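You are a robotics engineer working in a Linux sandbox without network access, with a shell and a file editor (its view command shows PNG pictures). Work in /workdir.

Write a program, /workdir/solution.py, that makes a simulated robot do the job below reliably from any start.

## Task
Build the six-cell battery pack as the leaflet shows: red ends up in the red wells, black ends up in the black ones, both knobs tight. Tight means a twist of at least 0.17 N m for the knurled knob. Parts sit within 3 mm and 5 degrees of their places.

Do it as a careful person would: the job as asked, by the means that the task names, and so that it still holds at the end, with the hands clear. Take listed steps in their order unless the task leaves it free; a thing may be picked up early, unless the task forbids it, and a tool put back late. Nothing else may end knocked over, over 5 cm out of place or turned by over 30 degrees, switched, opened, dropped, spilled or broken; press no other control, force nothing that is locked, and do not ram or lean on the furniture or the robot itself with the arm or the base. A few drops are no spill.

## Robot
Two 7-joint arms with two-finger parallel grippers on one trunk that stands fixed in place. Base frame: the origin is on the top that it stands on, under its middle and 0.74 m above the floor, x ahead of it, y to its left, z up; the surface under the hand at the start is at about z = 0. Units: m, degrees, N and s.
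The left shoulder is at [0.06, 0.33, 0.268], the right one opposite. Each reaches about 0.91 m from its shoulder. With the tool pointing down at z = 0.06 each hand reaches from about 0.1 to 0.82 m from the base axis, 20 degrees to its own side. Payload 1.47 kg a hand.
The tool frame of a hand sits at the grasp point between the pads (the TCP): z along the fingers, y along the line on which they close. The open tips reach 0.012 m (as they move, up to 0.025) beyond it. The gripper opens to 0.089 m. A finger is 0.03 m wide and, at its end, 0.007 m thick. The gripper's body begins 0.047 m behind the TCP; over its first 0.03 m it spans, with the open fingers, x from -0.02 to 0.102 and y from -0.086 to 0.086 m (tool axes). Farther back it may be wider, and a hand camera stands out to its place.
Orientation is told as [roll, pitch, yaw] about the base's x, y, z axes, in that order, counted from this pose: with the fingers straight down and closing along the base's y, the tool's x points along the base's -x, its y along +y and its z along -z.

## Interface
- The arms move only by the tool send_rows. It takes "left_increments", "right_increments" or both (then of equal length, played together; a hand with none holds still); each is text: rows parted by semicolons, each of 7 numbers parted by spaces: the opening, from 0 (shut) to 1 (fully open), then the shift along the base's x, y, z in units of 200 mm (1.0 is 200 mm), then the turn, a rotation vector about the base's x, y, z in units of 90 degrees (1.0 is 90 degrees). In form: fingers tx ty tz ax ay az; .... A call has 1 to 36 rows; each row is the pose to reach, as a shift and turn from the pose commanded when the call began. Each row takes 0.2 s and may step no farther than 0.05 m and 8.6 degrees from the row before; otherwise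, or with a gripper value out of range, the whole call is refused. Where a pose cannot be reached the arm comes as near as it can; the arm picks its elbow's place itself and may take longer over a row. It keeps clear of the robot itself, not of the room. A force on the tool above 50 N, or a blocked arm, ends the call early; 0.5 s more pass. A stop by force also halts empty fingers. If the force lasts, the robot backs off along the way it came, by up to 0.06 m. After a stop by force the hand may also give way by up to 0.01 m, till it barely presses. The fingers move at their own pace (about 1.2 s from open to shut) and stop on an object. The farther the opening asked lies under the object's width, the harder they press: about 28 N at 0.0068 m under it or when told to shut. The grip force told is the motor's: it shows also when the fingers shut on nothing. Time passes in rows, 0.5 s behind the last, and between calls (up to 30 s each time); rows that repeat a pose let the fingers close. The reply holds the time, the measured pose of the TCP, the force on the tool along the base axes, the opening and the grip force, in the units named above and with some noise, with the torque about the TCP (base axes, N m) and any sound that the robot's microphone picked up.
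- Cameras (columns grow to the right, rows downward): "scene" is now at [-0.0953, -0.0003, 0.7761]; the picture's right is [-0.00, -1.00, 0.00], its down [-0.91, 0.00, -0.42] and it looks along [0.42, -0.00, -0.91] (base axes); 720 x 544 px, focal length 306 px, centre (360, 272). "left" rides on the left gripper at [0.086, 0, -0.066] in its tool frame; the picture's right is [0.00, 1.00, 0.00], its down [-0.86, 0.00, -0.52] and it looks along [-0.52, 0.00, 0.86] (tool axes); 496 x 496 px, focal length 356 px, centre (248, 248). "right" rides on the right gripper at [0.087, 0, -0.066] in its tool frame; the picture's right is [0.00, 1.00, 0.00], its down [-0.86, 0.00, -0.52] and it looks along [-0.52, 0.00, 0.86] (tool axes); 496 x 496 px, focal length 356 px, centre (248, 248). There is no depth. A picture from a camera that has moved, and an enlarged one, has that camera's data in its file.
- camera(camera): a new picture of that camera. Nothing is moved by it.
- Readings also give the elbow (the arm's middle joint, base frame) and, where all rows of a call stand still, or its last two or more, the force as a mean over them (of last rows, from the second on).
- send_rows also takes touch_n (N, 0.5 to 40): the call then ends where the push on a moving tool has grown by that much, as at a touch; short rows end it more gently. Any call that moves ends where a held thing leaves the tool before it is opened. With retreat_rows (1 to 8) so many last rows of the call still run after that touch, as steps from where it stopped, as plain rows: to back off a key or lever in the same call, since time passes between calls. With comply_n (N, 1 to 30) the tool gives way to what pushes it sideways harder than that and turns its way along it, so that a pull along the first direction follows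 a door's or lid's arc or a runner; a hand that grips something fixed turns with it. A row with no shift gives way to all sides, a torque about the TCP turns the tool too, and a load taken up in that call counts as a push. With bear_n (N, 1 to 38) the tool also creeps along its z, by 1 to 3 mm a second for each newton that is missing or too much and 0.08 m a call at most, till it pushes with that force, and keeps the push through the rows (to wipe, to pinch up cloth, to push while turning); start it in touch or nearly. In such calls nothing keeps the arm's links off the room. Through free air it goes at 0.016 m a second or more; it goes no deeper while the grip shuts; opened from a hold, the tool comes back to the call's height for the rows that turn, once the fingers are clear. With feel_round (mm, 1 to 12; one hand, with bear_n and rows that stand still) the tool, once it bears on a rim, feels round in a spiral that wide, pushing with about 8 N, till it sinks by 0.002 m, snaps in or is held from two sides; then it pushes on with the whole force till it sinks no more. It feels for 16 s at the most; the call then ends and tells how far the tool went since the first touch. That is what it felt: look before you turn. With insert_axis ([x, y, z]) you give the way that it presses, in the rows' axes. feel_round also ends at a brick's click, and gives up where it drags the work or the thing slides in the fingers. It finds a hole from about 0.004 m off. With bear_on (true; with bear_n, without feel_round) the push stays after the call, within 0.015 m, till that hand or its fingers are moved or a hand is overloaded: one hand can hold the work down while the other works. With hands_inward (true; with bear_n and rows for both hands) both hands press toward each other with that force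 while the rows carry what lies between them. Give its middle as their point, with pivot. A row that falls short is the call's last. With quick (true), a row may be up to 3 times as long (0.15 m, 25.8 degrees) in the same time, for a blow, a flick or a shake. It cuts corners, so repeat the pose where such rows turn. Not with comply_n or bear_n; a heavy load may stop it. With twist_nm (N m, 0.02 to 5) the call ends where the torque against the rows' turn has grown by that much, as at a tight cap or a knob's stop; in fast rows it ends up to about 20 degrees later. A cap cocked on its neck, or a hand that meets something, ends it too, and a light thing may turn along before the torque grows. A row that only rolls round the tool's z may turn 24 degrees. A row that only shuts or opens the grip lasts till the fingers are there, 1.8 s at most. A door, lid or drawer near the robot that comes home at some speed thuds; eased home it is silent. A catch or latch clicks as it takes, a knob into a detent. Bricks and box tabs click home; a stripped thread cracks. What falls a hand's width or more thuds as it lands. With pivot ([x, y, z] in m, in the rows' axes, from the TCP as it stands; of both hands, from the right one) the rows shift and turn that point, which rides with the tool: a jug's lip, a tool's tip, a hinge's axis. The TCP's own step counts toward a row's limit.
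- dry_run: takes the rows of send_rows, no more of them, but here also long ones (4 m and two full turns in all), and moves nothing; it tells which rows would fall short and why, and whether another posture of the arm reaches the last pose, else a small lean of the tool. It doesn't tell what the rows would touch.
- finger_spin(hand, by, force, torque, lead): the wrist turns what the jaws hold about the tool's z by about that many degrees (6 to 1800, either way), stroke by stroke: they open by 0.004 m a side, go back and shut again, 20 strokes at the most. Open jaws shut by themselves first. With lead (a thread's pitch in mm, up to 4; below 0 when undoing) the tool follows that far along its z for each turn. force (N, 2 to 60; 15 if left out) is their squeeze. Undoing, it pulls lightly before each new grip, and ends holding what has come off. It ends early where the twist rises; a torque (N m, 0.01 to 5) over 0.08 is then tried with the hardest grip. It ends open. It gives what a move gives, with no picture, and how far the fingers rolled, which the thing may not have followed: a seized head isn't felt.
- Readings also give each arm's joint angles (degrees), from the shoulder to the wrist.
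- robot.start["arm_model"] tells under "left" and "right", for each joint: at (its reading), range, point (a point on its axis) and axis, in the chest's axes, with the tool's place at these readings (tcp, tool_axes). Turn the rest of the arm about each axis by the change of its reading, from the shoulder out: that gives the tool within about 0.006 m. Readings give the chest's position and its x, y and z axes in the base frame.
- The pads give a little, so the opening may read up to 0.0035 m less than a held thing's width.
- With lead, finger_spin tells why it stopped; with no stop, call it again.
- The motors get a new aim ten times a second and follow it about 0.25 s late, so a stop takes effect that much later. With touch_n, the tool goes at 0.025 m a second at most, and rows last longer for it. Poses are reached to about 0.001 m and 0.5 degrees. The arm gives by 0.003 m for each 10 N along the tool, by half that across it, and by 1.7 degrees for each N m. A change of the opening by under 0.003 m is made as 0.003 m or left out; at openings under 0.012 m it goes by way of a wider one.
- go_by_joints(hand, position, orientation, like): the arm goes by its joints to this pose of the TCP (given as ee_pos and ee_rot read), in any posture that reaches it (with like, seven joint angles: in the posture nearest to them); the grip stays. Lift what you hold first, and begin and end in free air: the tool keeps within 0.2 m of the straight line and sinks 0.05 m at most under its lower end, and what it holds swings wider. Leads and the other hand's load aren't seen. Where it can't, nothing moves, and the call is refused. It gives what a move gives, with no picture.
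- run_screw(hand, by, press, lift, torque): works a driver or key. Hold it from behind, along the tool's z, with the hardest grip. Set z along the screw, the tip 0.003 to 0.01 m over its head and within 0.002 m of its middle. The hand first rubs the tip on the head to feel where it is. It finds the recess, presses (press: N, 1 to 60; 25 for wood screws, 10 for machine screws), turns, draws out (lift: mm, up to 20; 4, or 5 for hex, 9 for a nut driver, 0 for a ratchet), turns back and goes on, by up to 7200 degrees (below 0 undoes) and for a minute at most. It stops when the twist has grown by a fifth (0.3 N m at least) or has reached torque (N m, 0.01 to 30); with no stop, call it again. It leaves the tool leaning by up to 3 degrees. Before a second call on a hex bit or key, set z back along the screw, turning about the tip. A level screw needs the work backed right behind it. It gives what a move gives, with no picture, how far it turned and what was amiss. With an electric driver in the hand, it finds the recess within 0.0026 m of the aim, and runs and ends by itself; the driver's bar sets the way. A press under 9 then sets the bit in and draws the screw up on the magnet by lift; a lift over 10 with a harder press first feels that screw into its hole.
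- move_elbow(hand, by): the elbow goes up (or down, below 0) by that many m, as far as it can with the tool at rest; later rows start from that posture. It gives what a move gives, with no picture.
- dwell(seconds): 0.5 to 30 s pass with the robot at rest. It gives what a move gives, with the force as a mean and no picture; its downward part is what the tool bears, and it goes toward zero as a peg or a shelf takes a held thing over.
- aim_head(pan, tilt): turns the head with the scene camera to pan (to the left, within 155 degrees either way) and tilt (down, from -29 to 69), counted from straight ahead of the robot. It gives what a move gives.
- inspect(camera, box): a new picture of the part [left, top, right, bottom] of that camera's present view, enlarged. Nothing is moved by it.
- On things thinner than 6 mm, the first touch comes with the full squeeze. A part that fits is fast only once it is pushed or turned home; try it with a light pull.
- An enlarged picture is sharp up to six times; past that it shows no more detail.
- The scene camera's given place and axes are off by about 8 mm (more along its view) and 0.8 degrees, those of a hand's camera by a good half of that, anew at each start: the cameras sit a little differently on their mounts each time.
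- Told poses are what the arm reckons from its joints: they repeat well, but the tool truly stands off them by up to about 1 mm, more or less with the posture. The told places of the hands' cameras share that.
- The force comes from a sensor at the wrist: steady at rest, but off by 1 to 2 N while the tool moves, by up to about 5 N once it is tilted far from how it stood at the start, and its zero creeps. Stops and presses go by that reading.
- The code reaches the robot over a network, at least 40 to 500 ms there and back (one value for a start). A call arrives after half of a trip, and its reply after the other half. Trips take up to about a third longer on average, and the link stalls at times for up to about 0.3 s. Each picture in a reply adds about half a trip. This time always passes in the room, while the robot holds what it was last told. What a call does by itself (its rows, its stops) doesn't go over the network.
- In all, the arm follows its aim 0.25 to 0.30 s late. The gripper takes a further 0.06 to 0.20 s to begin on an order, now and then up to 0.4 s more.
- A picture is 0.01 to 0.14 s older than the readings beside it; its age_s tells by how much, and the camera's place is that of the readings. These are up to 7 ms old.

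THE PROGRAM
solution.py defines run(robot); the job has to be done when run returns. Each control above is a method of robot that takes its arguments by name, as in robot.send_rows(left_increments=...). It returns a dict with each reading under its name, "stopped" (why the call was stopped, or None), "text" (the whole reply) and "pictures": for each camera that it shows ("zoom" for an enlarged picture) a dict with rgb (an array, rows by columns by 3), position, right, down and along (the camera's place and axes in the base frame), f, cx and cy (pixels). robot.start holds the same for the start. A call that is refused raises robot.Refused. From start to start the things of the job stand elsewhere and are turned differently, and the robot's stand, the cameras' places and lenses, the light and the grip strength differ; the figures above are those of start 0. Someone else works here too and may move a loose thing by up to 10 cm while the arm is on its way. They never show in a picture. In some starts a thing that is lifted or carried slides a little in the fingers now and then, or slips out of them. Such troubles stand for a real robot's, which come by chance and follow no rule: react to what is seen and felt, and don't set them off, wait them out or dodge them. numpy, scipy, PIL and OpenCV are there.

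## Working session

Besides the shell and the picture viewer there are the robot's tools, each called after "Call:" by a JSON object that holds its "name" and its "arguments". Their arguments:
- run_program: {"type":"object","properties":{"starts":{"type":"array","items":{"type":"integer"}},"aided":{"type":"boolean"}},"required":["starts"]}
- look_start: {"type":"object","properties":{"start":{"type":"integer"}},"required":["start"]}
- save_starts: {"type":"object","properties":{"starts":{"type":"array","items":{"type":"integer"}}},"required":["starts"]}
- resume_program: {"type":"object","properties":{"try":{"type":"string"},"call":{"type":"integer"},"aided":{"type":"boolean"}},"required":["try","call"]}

Start 0 reads:
time: 0.0
left_ee_pos: [0.2959, 0.6543, 0.2647]
left_ee_rot: [0.0, 0.0, 0.1]
left_ft_force: [0.0, 0.0, 0.0]
left_moment: [0.0, 0.0, 0.0]
left_opening: 0.0887
left_grasp_force: 0.2
left_joint angles: [-34.0, -15.2, -18.0, 125.9, -5.0, 68.7, 130.4]
left_elbow: [0.0269, 0.3268, 0.5641]
right_ee_pos: [0.373, -0.1186, 0.3061]
right_ee_rot: [0.0, 0.1, 0.0]
right_ft_force: [0.0, 0.0, 0.0]
right_moment: [0.0, 0.0, 0.0]
right_opening: 0.0887
right_grasp_force: 0.2
right_joint angles: [56.6, -21.0, -19.0, 123.8, -6.8, 76.3, -139.6]
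right_elbow: [0.042, -0.3878, 0.5591]
chest position: [-0.0001, 0.0001, 0.268]
chest axes: [[1.0, 0.0004, 0.0], [-0.0004, 1.0, 0.0], [0.0, 0.0, 1.0]]
head pan, tilt: [-0.3, 65.3]
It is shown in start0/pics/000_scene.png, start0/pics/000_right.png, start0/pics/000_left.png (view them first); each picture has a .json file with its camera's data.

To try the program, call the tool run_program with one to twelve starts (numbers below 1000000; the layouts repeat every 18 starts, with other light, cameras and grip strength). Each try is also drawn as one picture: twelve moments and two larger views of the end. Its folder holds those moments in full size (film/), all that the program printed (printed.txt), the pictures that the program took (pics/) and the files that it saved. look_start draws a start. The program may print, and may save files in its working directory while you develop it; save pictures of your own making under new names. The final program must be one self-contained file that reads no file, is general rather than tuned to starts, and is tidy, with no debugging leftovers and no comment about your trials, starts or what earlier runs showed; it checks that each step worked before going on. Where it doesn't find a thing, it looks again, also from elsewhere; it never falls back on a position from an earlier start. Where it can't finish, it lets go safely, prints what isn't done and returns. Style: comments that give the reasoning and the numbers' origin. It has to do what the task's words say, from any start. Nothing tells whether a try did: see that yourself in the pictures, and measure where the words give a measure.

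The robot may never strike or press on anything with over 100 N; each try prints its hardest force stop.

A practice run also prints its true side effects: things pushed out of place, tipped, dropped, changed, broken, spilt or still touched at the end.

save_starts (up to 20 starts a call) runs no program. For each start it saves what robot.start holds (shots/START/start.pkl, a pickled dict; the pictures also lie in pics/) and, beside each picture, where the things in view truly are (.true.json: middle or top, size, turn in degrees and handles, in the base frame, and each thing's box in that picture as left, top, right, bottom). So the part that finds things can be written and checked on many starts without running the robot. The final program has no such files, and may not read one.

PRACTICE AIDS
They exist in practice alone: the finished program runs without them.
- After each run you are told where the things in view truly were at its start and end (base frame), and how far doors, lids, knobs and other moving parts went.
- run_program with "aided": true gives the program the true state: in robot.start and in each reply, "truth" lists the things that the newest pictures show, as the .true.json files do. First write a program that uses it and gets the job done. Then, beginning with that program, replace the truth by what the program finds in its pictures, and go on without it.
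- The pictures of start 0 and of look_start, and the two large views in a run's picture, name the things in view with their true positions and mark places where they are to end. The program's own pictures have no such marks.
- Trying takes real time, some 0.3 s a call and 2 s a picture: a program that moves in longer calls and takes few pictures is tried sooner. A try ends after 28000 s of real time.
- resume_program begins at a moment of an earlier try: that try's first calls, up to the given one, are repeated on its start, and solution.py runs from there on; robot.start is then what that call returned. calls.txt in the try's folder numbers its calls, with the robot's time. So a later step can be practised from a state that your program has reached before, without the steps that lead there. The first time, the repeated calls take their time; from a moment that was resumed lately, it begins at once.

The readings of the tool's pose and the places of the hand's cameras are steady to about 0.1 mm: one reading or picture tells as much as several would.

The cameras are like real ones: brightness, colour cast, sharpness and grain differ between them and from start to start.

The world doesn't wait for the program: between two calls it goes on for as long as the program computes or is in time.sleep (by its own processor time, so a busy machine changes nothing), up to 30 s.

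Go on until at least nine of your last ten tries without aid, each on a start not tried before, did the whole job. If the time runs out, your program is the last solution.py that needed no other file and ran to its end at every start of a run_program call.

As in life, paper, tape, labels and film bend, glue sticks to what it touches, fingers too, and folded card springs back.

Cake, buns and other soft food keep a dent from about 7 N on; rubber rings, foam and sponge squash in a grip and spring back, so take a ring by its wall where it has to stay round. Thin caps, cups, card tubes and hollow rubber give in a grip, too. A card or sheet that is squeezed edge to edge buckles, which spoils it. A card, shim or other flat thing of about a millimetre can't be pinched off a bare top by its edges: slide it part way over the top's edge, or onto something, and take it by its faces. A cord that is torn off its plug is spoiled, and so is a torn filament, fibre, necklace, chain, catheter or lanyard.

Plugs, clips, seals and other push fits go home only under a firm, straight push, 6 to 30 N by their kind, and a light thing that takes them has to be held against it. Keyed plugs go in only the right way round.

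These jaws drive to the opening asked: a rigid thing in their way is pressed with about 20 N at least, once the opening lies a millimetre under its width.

```bash
cd /workdir; ls -laR . | head -50; cat start0/pics/*.json; nproc; free -g; python3 -c "import cv2, numpy, scipy; print(cv2.__version__, numpy.__version__, scipy.__version__)"
```

```text
.:
total 16
drwxr-xr-x  4 agent agent 4096 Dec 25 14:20 .
drwxr-xr-x 22 root  root  4096 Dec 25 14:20 ..
drwxr-xr-x  2 agent agent 4096 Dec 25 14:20 pics
drwxr-xr-x  3 agent agent 4096 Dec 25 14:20 start0

./pics:
total 8
drwxr-xr-x 2 agent agent 4096 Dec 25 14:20 .
drwxr-xr-x 4 agent agent 4096 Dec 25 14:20 ..

./start0:
total 12
drwxr-xr-x 3 agent agent 4096 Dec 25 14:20 .
drwxr-xr-x 4 agent agent 4096 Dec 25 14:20 ..
drwxr-xr-x 2 agent agent 4096 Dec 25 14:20 pics

./start0/pics:
total 1080
drwxr-xr-x 2 agent agent   4096 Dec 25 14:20 .
drwxr-xr-x 3 agent agent   4096 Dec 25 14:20 ..
-rw-r--r-- 1 agent agent    196 Jan  1  1970 000_left.json
-rw-r--r-- 1 agent agent 272572 Jan  1  1970 000_left.png
-rw-r--r-- 1 agent agent    196 Jan  1  1970 000_right.json
-rw-r--r-- 1 agent agent 286395 Jan  1  1970 000_right.png
-rw-r--r-- 1 agent agent    198 Jan  1  1970 000_scene.json
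-rw-r--r-- 1 agent agent 524063 Jan  1  1970 000_scene.png
{"position": [0.2091, 0.6538, 0.3307], "right": [-0.0008, 1.0, -0.0001], "down": [0.8559, 0.0008, 0.5173], "along": [0.5173, 0.0004, -0.8559], "f": 356.0, "cx": 248.0, "cy": 248.0, "age_s": 0.034}{"position": [0.2872, -0.1179, 0.3726], "right": [0.0005, 1.0, 0.0009], "down": [0.8571, -0.0009, 0.5152], "along": [0.5152, 0.0004, -0.8571], "f": 356.0, "cx": 248.0, "cy": 248.0, "age_s": 0.045}{"position": [-0.0953, -0.0003, 0.7761], "right": [-0.0046, -1.0, 0.0], "down": [-0.9089, 0.0042, -0.4171], "along": [0.4171, -0.0019, -0.9089], "f": 306.0, "cx": 360.0, "cy": 272.0, "age_s": 0.047}2
               total        used        free      shared  buff/cache   available
Mem:               3           0           3           0           0           3
Swap:              0           0           0
4.12.0 2.3.5 1.16.1
```

View /workdir/start0/pics/000_scene.png

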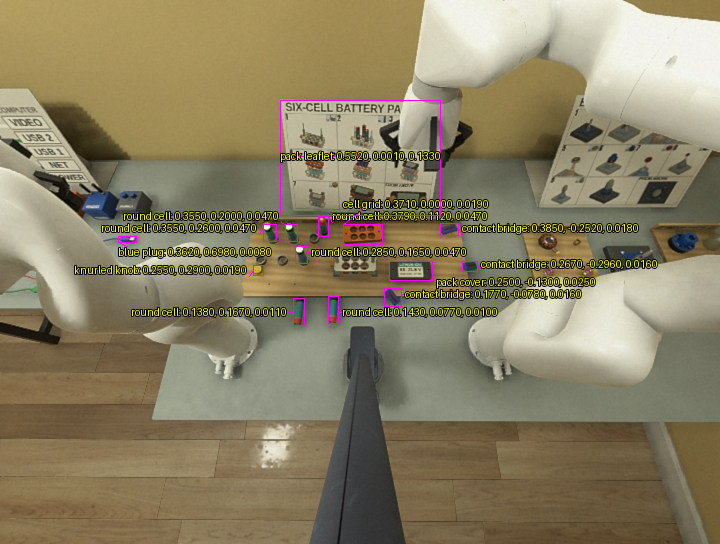

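View /workdir/start0/pics/000_right.png

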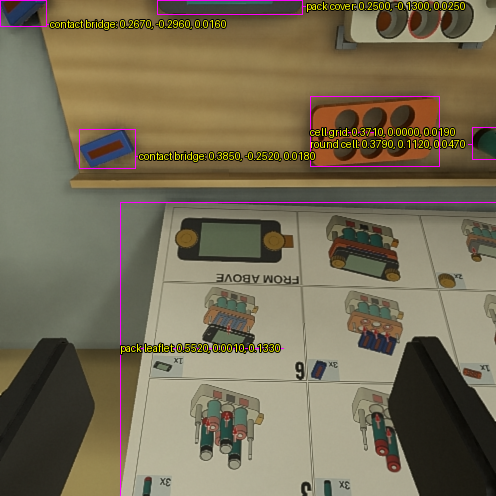

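View /workdir/start0/pics/000_left.png

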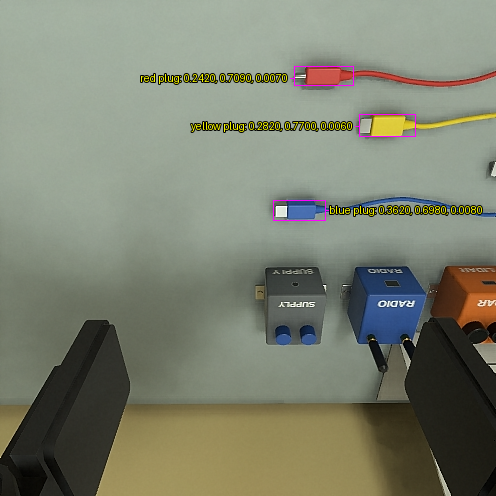

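Call:
{"name": "save_starts", "arguments": {"starts": [0,1,2,3,4,5,6,7,8,9,10,11,12,13,14,15,16,17]}}

```text
shots/0: start.pkl, pics/000_scene.true.json, pics/000_right.true.json, pics/000_left.true.json
shots/1: start.pkl, pics/000_scene.true.json, pics/000_right.true.json, pics/000_left.true.json
shots/2: start.pkl, pics/000_scene.true.json, pics/000_right.true.json, pics/000_left.true.json
shots/3: start.pkl, pics/000_scene.true.json, pics/000_right.true.json, pics/000_left.true.json
shots/4: start.pkl, pics/000_scene.true.json, pics/000_right.true.json, pics/000_left.true.json
shots/5: start.pkl, pics/000_scene.true.json, pics/000_right.true.json, pics/000_left.true.json
shots/6: start.pkl, pics/000_scene.true.json, pics/000_right.true.json, pics/000_left.true.json
shots/7: start.pkl, pics/000_scene.true.json, pics/000_right.true.json, pics/000_left.true.json
shots/8: start.pkl, pics/000_scene.true.json, pics/000_right.true.json, pics/000_left.true.json
shots/9: start.pkl, pics/000_scene.true.json, pics/000_right.true.json, pics/000_left.true.json
shots/10: start.pkl, pics/000_scene.true.json, pics/000_right.true.json, pics/000_left.true.json
shots/11: start.pkl, pics/000_scene.true.json, pics/000_right.true.json, pics/000_left.true.json
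shots/12: start.pkl, pics/000_scene.true.json, pics/000_right.true.json, pics/000_left.true.json
shots/13: start.pkl, pics/000_scene.true.json, pics/000_right.true.json, pics/000_left.true.json
shots/14: start.pkl, pics/000_scene.true.json, pics/000_right.true.json, pics/000_left.true.json
shots/15: start.pkl, pics/000_scene.true.json, pics/000_right.true.json, pics/000_left.true.json
shots/16: start.pkl, pics/000_scene.true.json, pics/000_right.true.json, pics/000_left.true.json
shots/17: start.pkl, pics/000_scene.true.json, pics/000_right.true.json, pics/000_left.true.json
```

```bash
cd /workdir; cat > solution.py <<'EOF'
import numpy as np
from PIL import Image
def run(robot):
    print({k:(v if k not in ('pictures',) else list(v)) for k,v in robot.start.items()})
    print([m for m in dir(robot) if not m.startswith('_')])
    r = robot.inspect(camera="scene", box=[275,95,445,220])
    print(r['text'])
    r = robot.inspect(camera="scene", box=[235,205,365,335])
    r = robot.inspect(camera="scene", box=[355,205,485,335])
    r = robot.inspect(camera="right", box=[140,200,320,380])
    r = robot.inspect(camera="right", box=[300,200,496,380])
EOF
```

```text
(no output)
```

Call:
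{"name": "run_program", "arguments": {"starts": [0], "aided": true}}

```text
start 0: the program ran to its end; ended at 1 s after 5 calls; force stops 0; side effects: none; picture: runs/002_start0/film.png
truly, at the start (base frame, m): round cell middle [0.143, 0.077, 0.01], turned -93.0 degrees; round cell middle [0.138, 0.167, 0.011], turned -92.0 degrees; round cell middle [0.285, 0.165, 0.047], turned 10.0 degrees; round cell middle [0.355, 0.26, 0.047], turned 60.0 degrees; round cell middle [0.355, 0.2, 0.047], turned 110.0 degrees; round cell middle [0.379, 0.112, 0.047], turned -93.0 degrees; cell grid middle [0.371, 0.0, 0.019], turned -86.0 degrees; contact bridge middle [0.267, -0.296, 0.016], turned 17.0 degrees; contact bridge middle [0.177, -0.078, 0.016], turned -52.0 degrees; contact bridge middle [0.385, -0.252, 0.018], turned -160.0 degrees; pack cover middle [0.25, -0.13, 0.025], turned -90.0 degrees; knurled knob middle [0.255, 0.29, 0.019], turned 110.0 degrees; blue plug middle [0.362, 0.698, 0.008], turned -180.0 degrees; red plug middle [0.242, 0.709, 0.007], turned -180.0 degrees; yellow plug middle [0.282, 0.77, 0.006], turned -180.0 degrees; pack leaflet middle [0.552, 0.001, 0.133], turned -92.0 degrees
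truly, at the end (base frame, m): round cell middle [0.143, 0.077, 0.01], turned -93.0 degrees; round cell middle [0.138, 0.167, 0.011], turned -92.0 degrees; round cell middle [0.285, 0.165, 0.047], turned 10.0 degrees; round cell middle [0.355, 0.26, 0.047], turned 60.0 degrees; round cell middle [0.355, 0.2, 0.047], turned 110.0 degrees; round cell middle [0.379, 0.112, 0.047], turned -93.0 degrees; cell grid middle [0.371, 0.0, 0.019], turned -86.0 degrees; contact bridge middle [0.267, -0.296, 0.016], turned 17.0 degrees; contact bridge middle [0.177, -0.078, 0.016], turned -52.0 degrees; contact bridge middle [0.385, -0.252, 0.018], turned -160.0 degrees; pack cover middle [0.25, -0.13, 0.025], turned -90.0 degrees; knurled knob middle [0.255, 0.29, 0.019], turned 110.0 degrees; blue plug middle [0.362, 0.698, 0.008], turned -180.0 degrees; red plug middle [0.242, 0.709, 0.007], turned -180.0 degrees; yellow plug middle [0.282, 0.77, 0.006], turned -180.0 degrees; pack leaflet middle [0.552, 0.001, 0.133], turned -92.0 degrees
ot_top_z': [0.012, 0.025]}, {'name': 'pack cover', 'centre': [0.25, -0.13, 0.025], 'size': [0.11, 0.053, 0.01], 'yaw': -90.0, 'tilt': 0, 'foot_top_z': [0.02, 0.03]}, {'name': 'knurled knob', 'centre': [0.255, 0.29, 0.019], 'size': [0.025, 0.024, 0.013], 'yaw': 110.0, 'tilt': 0, 'foot_top_z': [0.012, 0.025]}, {'name': 'blue plug', 'centre': [0.362, 0.698, 0.008], 'size': [0.016, 0.015, 0.051], 'yaw': -180.0, 'tilt': 90, 'foot_top_z': [0.0, 0.015]}, {'name': 'red plug', 'centre': [0.242, 0.709, 0.007], 'size': [0.013, 0.013, 0.048], 'yaw': -180.0, 'tilt': 90, 'foot_top_z': [0.0, 0.013]}, {'name': 'yellow plug', 'centre': [0.282, 0.77, 0.006], 'size': [0.017, 0.012, 0.047], 'yaw': -180.0, 'tilt': 90, 'foot_top_z': [0.0, 0.012]}, {'name': 'pack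 leaflet', 'centre': [0.552, 0.001, 0.133], 'size': [0.42, 0.193, 0.265], 'yaw': -92.0, 'tilt': 0, 'foot_top_z': [0.0, 0.265]}], 'pictures': ['scene', 'right', 'left'], 'arm_model': {'left': {'at': [-34.02, -15.23, -18.01, 125.87, -4.98, 68.69, 130.42], 'range': [[-175.0, 175.0], [-116.0, 118.0], [-175.0, 175.0], [-3.0, 181.0], [-175.0, 175.0], [-95.0, 178.0], [-175.0, 175.0]], 'point': [[0.06, 0.33, 0.0], [0.06, 0.33, 0.0], [-0.0038, 0.2869, 0.2827], [0.0271, 0.3273, 0.2959], [0.2468, 0.5962, 0.2435], [0.2468, 0.5962, 0.2435], [0.2961, 0.6541, 0.1465]], 'axis': [[0.0, 0.0, -1.0], [-0.5595, 0.8289, 0.0], [0.2177, 0.147, -0.9649], [-0.7794, 0.6213, -0.0812], [-0.6037, -0.7098, 0.363], [-0.7619, 0.6477, -0.0004], [-0.0006, -0.0001, 1.0]], 'slides': [False, False, False, False, False, False, False], 'tcp': [0.2962, 0.6541, -0.0033], 'tool_axes': [[-1.0, -0.0008, -0.0006], [-0.0008, 1.0, 0.0001], [0.0006, 0.0001, -1.0]]}, 'right': {'at': [56.57, -20.98, -19.04, 123.75, -6.8, 76.31, -139.62], 'range': [[-175.0, 175.0], [-116.0, 118.0], [-175.0, 175.0], [-3.0, 181.0], [-175.0, 175.0], [-95.0, 178.0], [-175.0, 175.0]], 'point': [[0.06, -0.33, 0.0], [0.06, -0.33, 0.0], [0.0022, -0.4175, 0.2736], [0.042, -0.3883, 0.2914], [0.3155, -0.1681, 0.2848], [0.3155, -0.1681, 0.2848], [0.3733, -0.1188, 0.1877]], 'axis': [[0.0, 0.0, 1.0], [-0.8346, 0.5509, 0.0], [-0.1972, -0.2987, 0.9337], [-0.6211, 0.7749, 0.1168], [0.7402, 0.6291, -0.2374], [-0.6473, 0.7623, 0.0017], [-0.0017, 0.0008, -1.0]], 'slides': [False, False, False, False, False, False, False], 'tcp': [0.373, -0.1187, 0.0379], 'tool_axes': [[-1.0, 0.0008, 0.0017], [0.0008, 1.0, 0.0008], [-0.0017, 0.0008, -1.0]]}}}
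['Refused', 'start']
4.24 times; it has an f, cx and cy of its own
```

```bash
cd /workdir; ls -R runs/002_start0; cat runs/002_start0/printed.txt | head -c 6000; echo; cat shots/0/pics/000_scene.true.json; cat runs/002_start0/calls.txt; cat runs/002_start0/pics/*zoom*.json
```

```text
runs/002_start0:
calls.txt
film
film.png
pics
printed.txt
solution.py

runs/002_start0/film:
00_0s.png
01_0s.png
02_0s.png
03_0s.png
04_0s.png
05_0s.png
06_1s.png
07_1s.png
08_1s.png
09_1s.png
10_1s.png
11_1s.png

runs/002_start0/pics:
000_left.json
000_left.png
000_right.json
000_right.png
000_scene.json
000_scene.png
001_zoom.json
001_zoom.png
002_zoom.json
002_zoom.png
003_zoom.json
003_zoom.png
004_zoom.json
004_zoom.png
005_zoom.json
005_zoom.png
{'stopped': None, 'text': 'time: 0.0\nleft_ee_pos: [0.2959, 0.6543, 0.2647]\nleft_ee_rot: [0.0, 0.0, 0.1]\nleft_ft_force: [0.0, 0.0, 0.0]\nleft_moment: [0.0, 0.0, 0.0]\nleft_opening: 0.0887\nleft_grasp_force: 0.2\nleft_joint angles: [-34.0, -15.2, -18.0, 125.9, -5.0, 68.7, 130.4]\nleft_elbow: [0.0269, 0.3268, 0.5641]\nright_ee_pos: [0.373, -0.1186, 0.3061]\nright_ee_rot: [0.0, 0.1, 0.0]\nright_ft_force: [0.0, 0.0, 0.0]\nright_moment: [0.0, 0.0, 0.0]\nright_opening: 0.0887\nright_grasp_force: 0.2\nright_joint angles: [56.6, -21.0, -19.0, 123.8, -6.8, 76.3, -139.6]\nright_elbow: [0.042, -0.3878, 0.5591]\nchest position: [-0.0001, 0.0001, 0.268]\nchest axes: [[1.0, 0.0004, 0.0], [-0.0004, 1.0, 0.0], [0.0, 0.0, 1.0]]\nhead pan, tilt: [-0.3, 65.3]', 'time': 0.0, 'left_ee_pos': [0.2959, 0.6543, 0.2647], 'left_ee_rot': [0.0, 0.0, 0.1], 'left_ft_force': [0.0, 0.0, 0.0], 'left_moment': [0.0, 0.0, 0.0], 'left_opening': 0.0887, 'left_grasp_force': 0.2, 'left_joint angles': [-34.0, -15.2, -18.0, 125.9, -5.0, 68.7, 130.4], 'left_elbow': [0.0269, 0.3268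, 0.5641], 'right_ee_pos': [0.373, -0.1186, 0.3061], 'right_ee_rot': [0.0, 0.1, 0.0], 'right_ft_force': [0.0, 0.0, 0.0], 'right_moment': [0.0, 0.0, 0.0], 'right_opening': 0.0887, 'right_grasp_force': 0.2, 'right_joint angles': [56.6, -21.0, -19.0, 123.8, -6.8, 76.3, -139.6], 'right_elbow': [0.042, -0.3878, 0.5591], 'chest position': [-0.0001, 0.0001, 0.268], 'chest axes': [[1.0, 0.0004, 0.0], [-0.0004, 1.0, 0.0], [0.0, 0.0, 1.0]], 'head pan, tilt': [-0.3, 65.3], 'truth': [{'name': 'round cell', 'centre': [0.143, 0.077, 0.01], 'size': [0.021, 0.021, 0.07], 'yaw': -93.0, 'tilt': 90, 'foot_top_z': [-0.002, 0.023]}, {'name': 'round cell', 'centre': [0.138, 0.167, 0.011], 'size': [0.021, 0.021, 0.07], 'yaw': -92.0, 'tilt': 90, 'foot_top_z': [-0.003, 0.024]}, {'name': 'round cell', 'centre': [0.285, 0.165, 0.047], 'size': [0.021, 0.021, 0.07], 'yaw': 10.0, 'tilt': 180, 'foot_top_z': [0.012, 0.082]}, {'name': 'round cell', 'centre': [0.355, 0.26, 0.047], 'size': [0.021, 0.021, 0.07], 'yaw': 60.0, 'tilt': 180, 'foot_top_z': [0.012, 0.082]}, {'name': 'round cell', 'centre': [0.355, 0.2, 0.047], 'size': [0.021, 0.021, 0.07], 'yaw': 110.0, 'tilt': 180, 'foot_top_z': [0.012, 0.082]}, {'name': 'round cell', 'centre': [0.379, 0.112, 0.047], 'size': [0.021, 0.021, 0.07], 'yaw': -93.0, 'tilt': 0, 'foot_top_z': [0.012, 0.082]}, {'name': 'cell grid', 'centre': [0.371, 0.0, 0.019], 'size': [0.112, 0.054, 0.014], 'yaw': -86.0, 'tilt': 0, 'foot_top_z': [0.012, 0.026]}, {'name': 'contact bridge', 'centre': [0.267, -0.296, 0.016], 'size': [0.022, 0.047, 0.013], 'yaw': 17.0, 'tilt': 30, 'foot_top_z': [-0.003, 0.034]}, {'name': 'contact bridge', 'centre': [0.177, -0.078, 0.016], 'size': [0.022, 0.047, 0.013], 'yaw': -52.0, 'tilt': 31, 'foot_top_z': [-0.003, 0.035]}, {'name': 'contact bridge', 'centre':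 [0.385, -0.252, 0.018], 'size': [0.022, 0.047, 0.013], 'yaw': -160.0, 'tilt': 0, 'foot_top_z': [0.012, 0.025]}, {'name': 'pack cover', 'centre': [0.25, -0.13, 0.025], 'size': [0.11, 0.053, 0.01], 'yaw': -90.0, 'tilt': 0, 'foot_top_z': [0.02, 0.03]}, {'name': 'knurled knob', 'centre': [0.255, 0.29, 0.019], 'size': [0.025, 0.024, 0.013], 'yaw': 110.0, 'tilt': 0, 'foot_top_z': [0.012, 0.025]}, {'name': 'blue plug', 'centre': [0.362, 0.698, 0.008], 'size': [0.016, 0.015, 0.051], 'yaw': -180.0, 'tilt': 90, 'foot_top_z': [0.0, 0.015]}, {'name': 'red plug', 'centre': [0.242, 0.709, 0.007], 'size': [0.013, 0.013, 0.048], 'yaw': -180.0, 'tilt': 90, 'foot_top_z': [0.0, 0.013]}, {'name': 'yellow plug', 'centre': [0.282, 0.77, 0.006], 'size': [0.017, 0.012, 0.047], 'yaw': -180.0, 'tilt': 90, 'foot_top_z': [0.0, 0.012]}, {'name': 'pack leaflet', 'centre': [0.552, 0.001, 0.133], 'size': [0.42, 0.193, 0.265], 'yaw': -92.0, 'tilt': 0, 'foot_top_z': [0.0, 0.265]}], 'pictures': ['scene', 'right', 'left'], 'arm_model': {'left': {'at': [-34.02, -15.23, -18.01, 125.87, -4.98, 68.69, 130.42], 'range': [[-175.0, 175.0], [-116.0, 118.0], [-175.0, 175.0], [-3.0, 181.0], [-175.0, 175.0], [-95.0, 178.0], [-175.0, 175.0]], 'point': [[0.06, 0.33, 0.0], [0.06, 0.33, 0.0], [-0.0038, 0.2869, 0.2827], [0.0271, 0.3273, 0.2959], [0.2468, 0.5962, 0.2435], [0.2468, 0.5962, 0.2435], [0.2961, 0.6541, 0.1465]], 'axis': [[0.0, 0.0, -1.0], [-0.5595, 0.8289, 0.0], [0.2177, 0.147, -0.9649], [-0.7794, 0.6213, -0.0812], [-0.6037, -0.7098, 0.363], [-0.7619, 0.6477, -0.0004], [-0.0006, -0.0001, 1.0]], 'slides': [False, False, False, False, False, False, False], 'tcp': [0.2962, 0.6541, -0.0033], 'tool_axes': [[-1.0, -0.0008, -0.0006], [-0.0008, 1.0, 0.0001], [0.0006, 0.0001, -1.0]]}, 'right': {'at': [56.57, -20.98, -19.04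, 123.75, -6.8, 76.31, -139.62], 'range': [[-175.0, 175.0], [-116.0, 118.0], [-175.0, 175.0], [-3.0, 181.0], [-175.0, 175.0], [-95.0, 178.0], [-175.0, 175.0]], 'point': [[0.06, -0.33, 0.0], [0.06, -0.33, 0.0], [0.0022, -0.4175, 0.2736], [0.042, -0.3883, 0.2914], [0.3155, -0.1681, 0.2848], [0.3155, -0.1681, 0.2848], [0.3733, -0.1188, 0.1877]], 'axis': [[0.0, 0.0, 1.0], [-0.8346, 0.5509, 0.0], [-0.1972, -0.2987, 0.9337], [-0.6211, 0.7749, 0.1168], [0.7402, 0.6291, -0.2374], [-0.6473, 0.7623, 0.0017], [-0.0017, 0.0008, -1.0]], 'slides': [False, False, False, False, False, False, False], 'tcp': [0.373, -0.1187, 0.0379], 'tool_axes': [[-1.0, 0.0008, 0.0017], [0.0008, 1.0, 0.0008], [-0.0017, 0.0008, -1.0]]}}}
['Refused', 'start']
4.24 times; it has an f, cx and cy of its own

{"time_s": 0.0, "things": [{"name": "round cell", "centre": [0.143, 0.077, 0.01], "size": [0.021, 0.021, 0.07], "yaw": -93.0, "tilt": 90, "foot_top_z": [-0.002, 0.023], "box": [328, 296, 338, 323]}, {"name": "round cell", "centre": [0.138, 0.167, 0.011], "size": [0.021, 0.021, 0.07], "yaw": -92.0, "tilt": 90, "foot_top_z": [-0.003, 0.024], "box": [293, 298, 304, 325]}, {"name": "round cell", "centre": [0.285, 0.165, 0.047], "size": [0.021, 0.021, 0.07], "yaw": 10.0, "tilt": 180, "foot_top_z": [0.012, 0.082], "box": [295, 246, 307, 263]}, {"name": "round cell", "centre": [0.355, 0.26, 0.047], "size": [0.021, 0.021, 0.07], "yaw": 60.0, "tilt": 180, "foot_top_z": [0.012, 0.082], "box": [263, 224, 276, 241]}, {"name": "round cell", "centre": [0.355, 0.2, 0.047], "size": [0.021, 0.021, 0.07], "yaw": 110.0, "tilt": 180, "foot_top_z": [0.012, 0.082], "box": [285, 224, 297, 241]}, {"name": "round cell", "centre": [0.379, 0.112, 0.047], "size": [0.021, 0.021, 0.07], "yaw": -93.0, "tilt": 0, "foot_top_z": [0.012, 0.082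], "box": [318, 216, 328, 236]}, {"name": "cell grid", "centre": [0.371, 0.0, 0.019], "size": [0.112, 0.054, 0.014], "yaw": -86.0, "tilt": 0, "foot_top_z": [0.012, 0.026], "box": [343, 224, 382, 244]}, {"name": "contact bridge", "centre": [0.267, -0.296, 0.016], "size": [0.022, 0.047, 0.013], "yaw": 17.0, "tilt": 30, "foot_top_z": [-0.003, 0.034], "box": [462, 261, 477, 271]}, {"name": "contact bridge", "centre": [0.177, -0.078, 0.016], "size": [0.022, 0.047, 0.013], "yaw": -52.0, "tilt": 31, "foot_top_z": [-0.003, 0.035], "box": [384, 288, 401, 306]}, {"name": "contact bridge", "centre": [0.385, -0.252, 0.018], "size": [0.022, 0.047, 0.013], "yaw": -160.0, "tilt": 0, "foot_top_z": [0.012, 0.025], "box": [440, 223, 458, 235]}, {"name": "pack cover", "centre": [0.25, -0.13, 0.025], "size": [0.11, 0.053, 0.01], "yaw": -90.0, "tilt": 0, "foot_top_z": [0.02, 0.03], "box": [389, 261, 432, 280]}, {"name": "knurled knob", "centre": [0.255, 0.29, 0.019], "size": [0.025, 0.024, 0.013], "yaw": 110.0, "tilt": 0, "foot_top_z": [0.012, 0.025], "box": [253, 265, 263, 275]}, {"name": "blue plug", "centre": [0.362, 0.698, 0.008], "size": [0.016, 0.015, 0.051], "yaw": -180.0, "tilt": 90, "foot_top_z": [0.0, 0.015], "box": [118, 236, 136, 242]}, {"name": "red plug", "centre": [0.242, 0.709, 0.007], "size": [0.013, 0.013, 0.048], "yaw": -180.0, "tilt": 90, "foot_top_z": [0.0, 0.013]}, {"name": "yellow plug", "centre": [0.282, 0.77, 0.006], "size": [0.017, 0.012, 0.047], "yaw": -180.0, "tilt": 90, "foot_top_z": [0.0, 0.012]}, {"name": "pack leaflet", "centre": [0.552, 0.001, 0.133], "size": [0.42, 0.193, 0.265], "yaw": -92.0, "tilt": 0, "foot_top_z": [0.0, 0.265], "box": [280, 100, 440, 215]}]}1 0.1 s inspect
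2 0.5 s inspect
3 0.6 s inspect
4 0.7 s inspect
5 0.8 s inspect
{"position": [-0.0953, -0.0003, 0.7761], "right": [-0.005, -1.0, 0.0], "down": [-0.9089, 0.0045, -0.4171], "along": [0.4171, -0.0021, -0.9089], "f": 1296.2, "cx": 360.0, "cy": 756.9, "age_s": 0.017}{"position": [-0.0953, -0.0003, 0.7761], "right": [-0.005, -1.0, 0.0], "down": [-0.9089, 0.0046, -0.4171], "along": [0.4171, -0.0021, -0.9089], "f": 1280.7, "cx": 611.1, "cy": 280.4, "age_s": 0.03}{"position": [-0.0953, -0.0003, 0.7761], "right": [-0.005, -1.0, 0.0], "down": [-0.9089, 0.0045, -0.4171], "along": [0.4171, -0.0021, -0.9089], "f": 1280.7, "cx": 108.9, "cy": 280.4, "age_s": 0.04}{"position": [0.2872, -0.1179, 0.3726], "right": [0.0005, 1.0, 0.0009], "down": [0.8571, -0.0009, 0.5151], "along": [0.5151, 0.0005, -0.8571], "f": 981.1, "cx": 297.6, "cy": 132.3, "age_s": 0.026}{"position": [0.2872, -0.1179, 0.3725], "right": [0.0005, 1.0, 0.0009], "down": [0.8571, -0.0009, 0.5151], "along": [0.5152, 0.0005, -0.8571], "f": 901.0, "cx": -131.6, "cy": 141.7, "age_s": 0.022}
```

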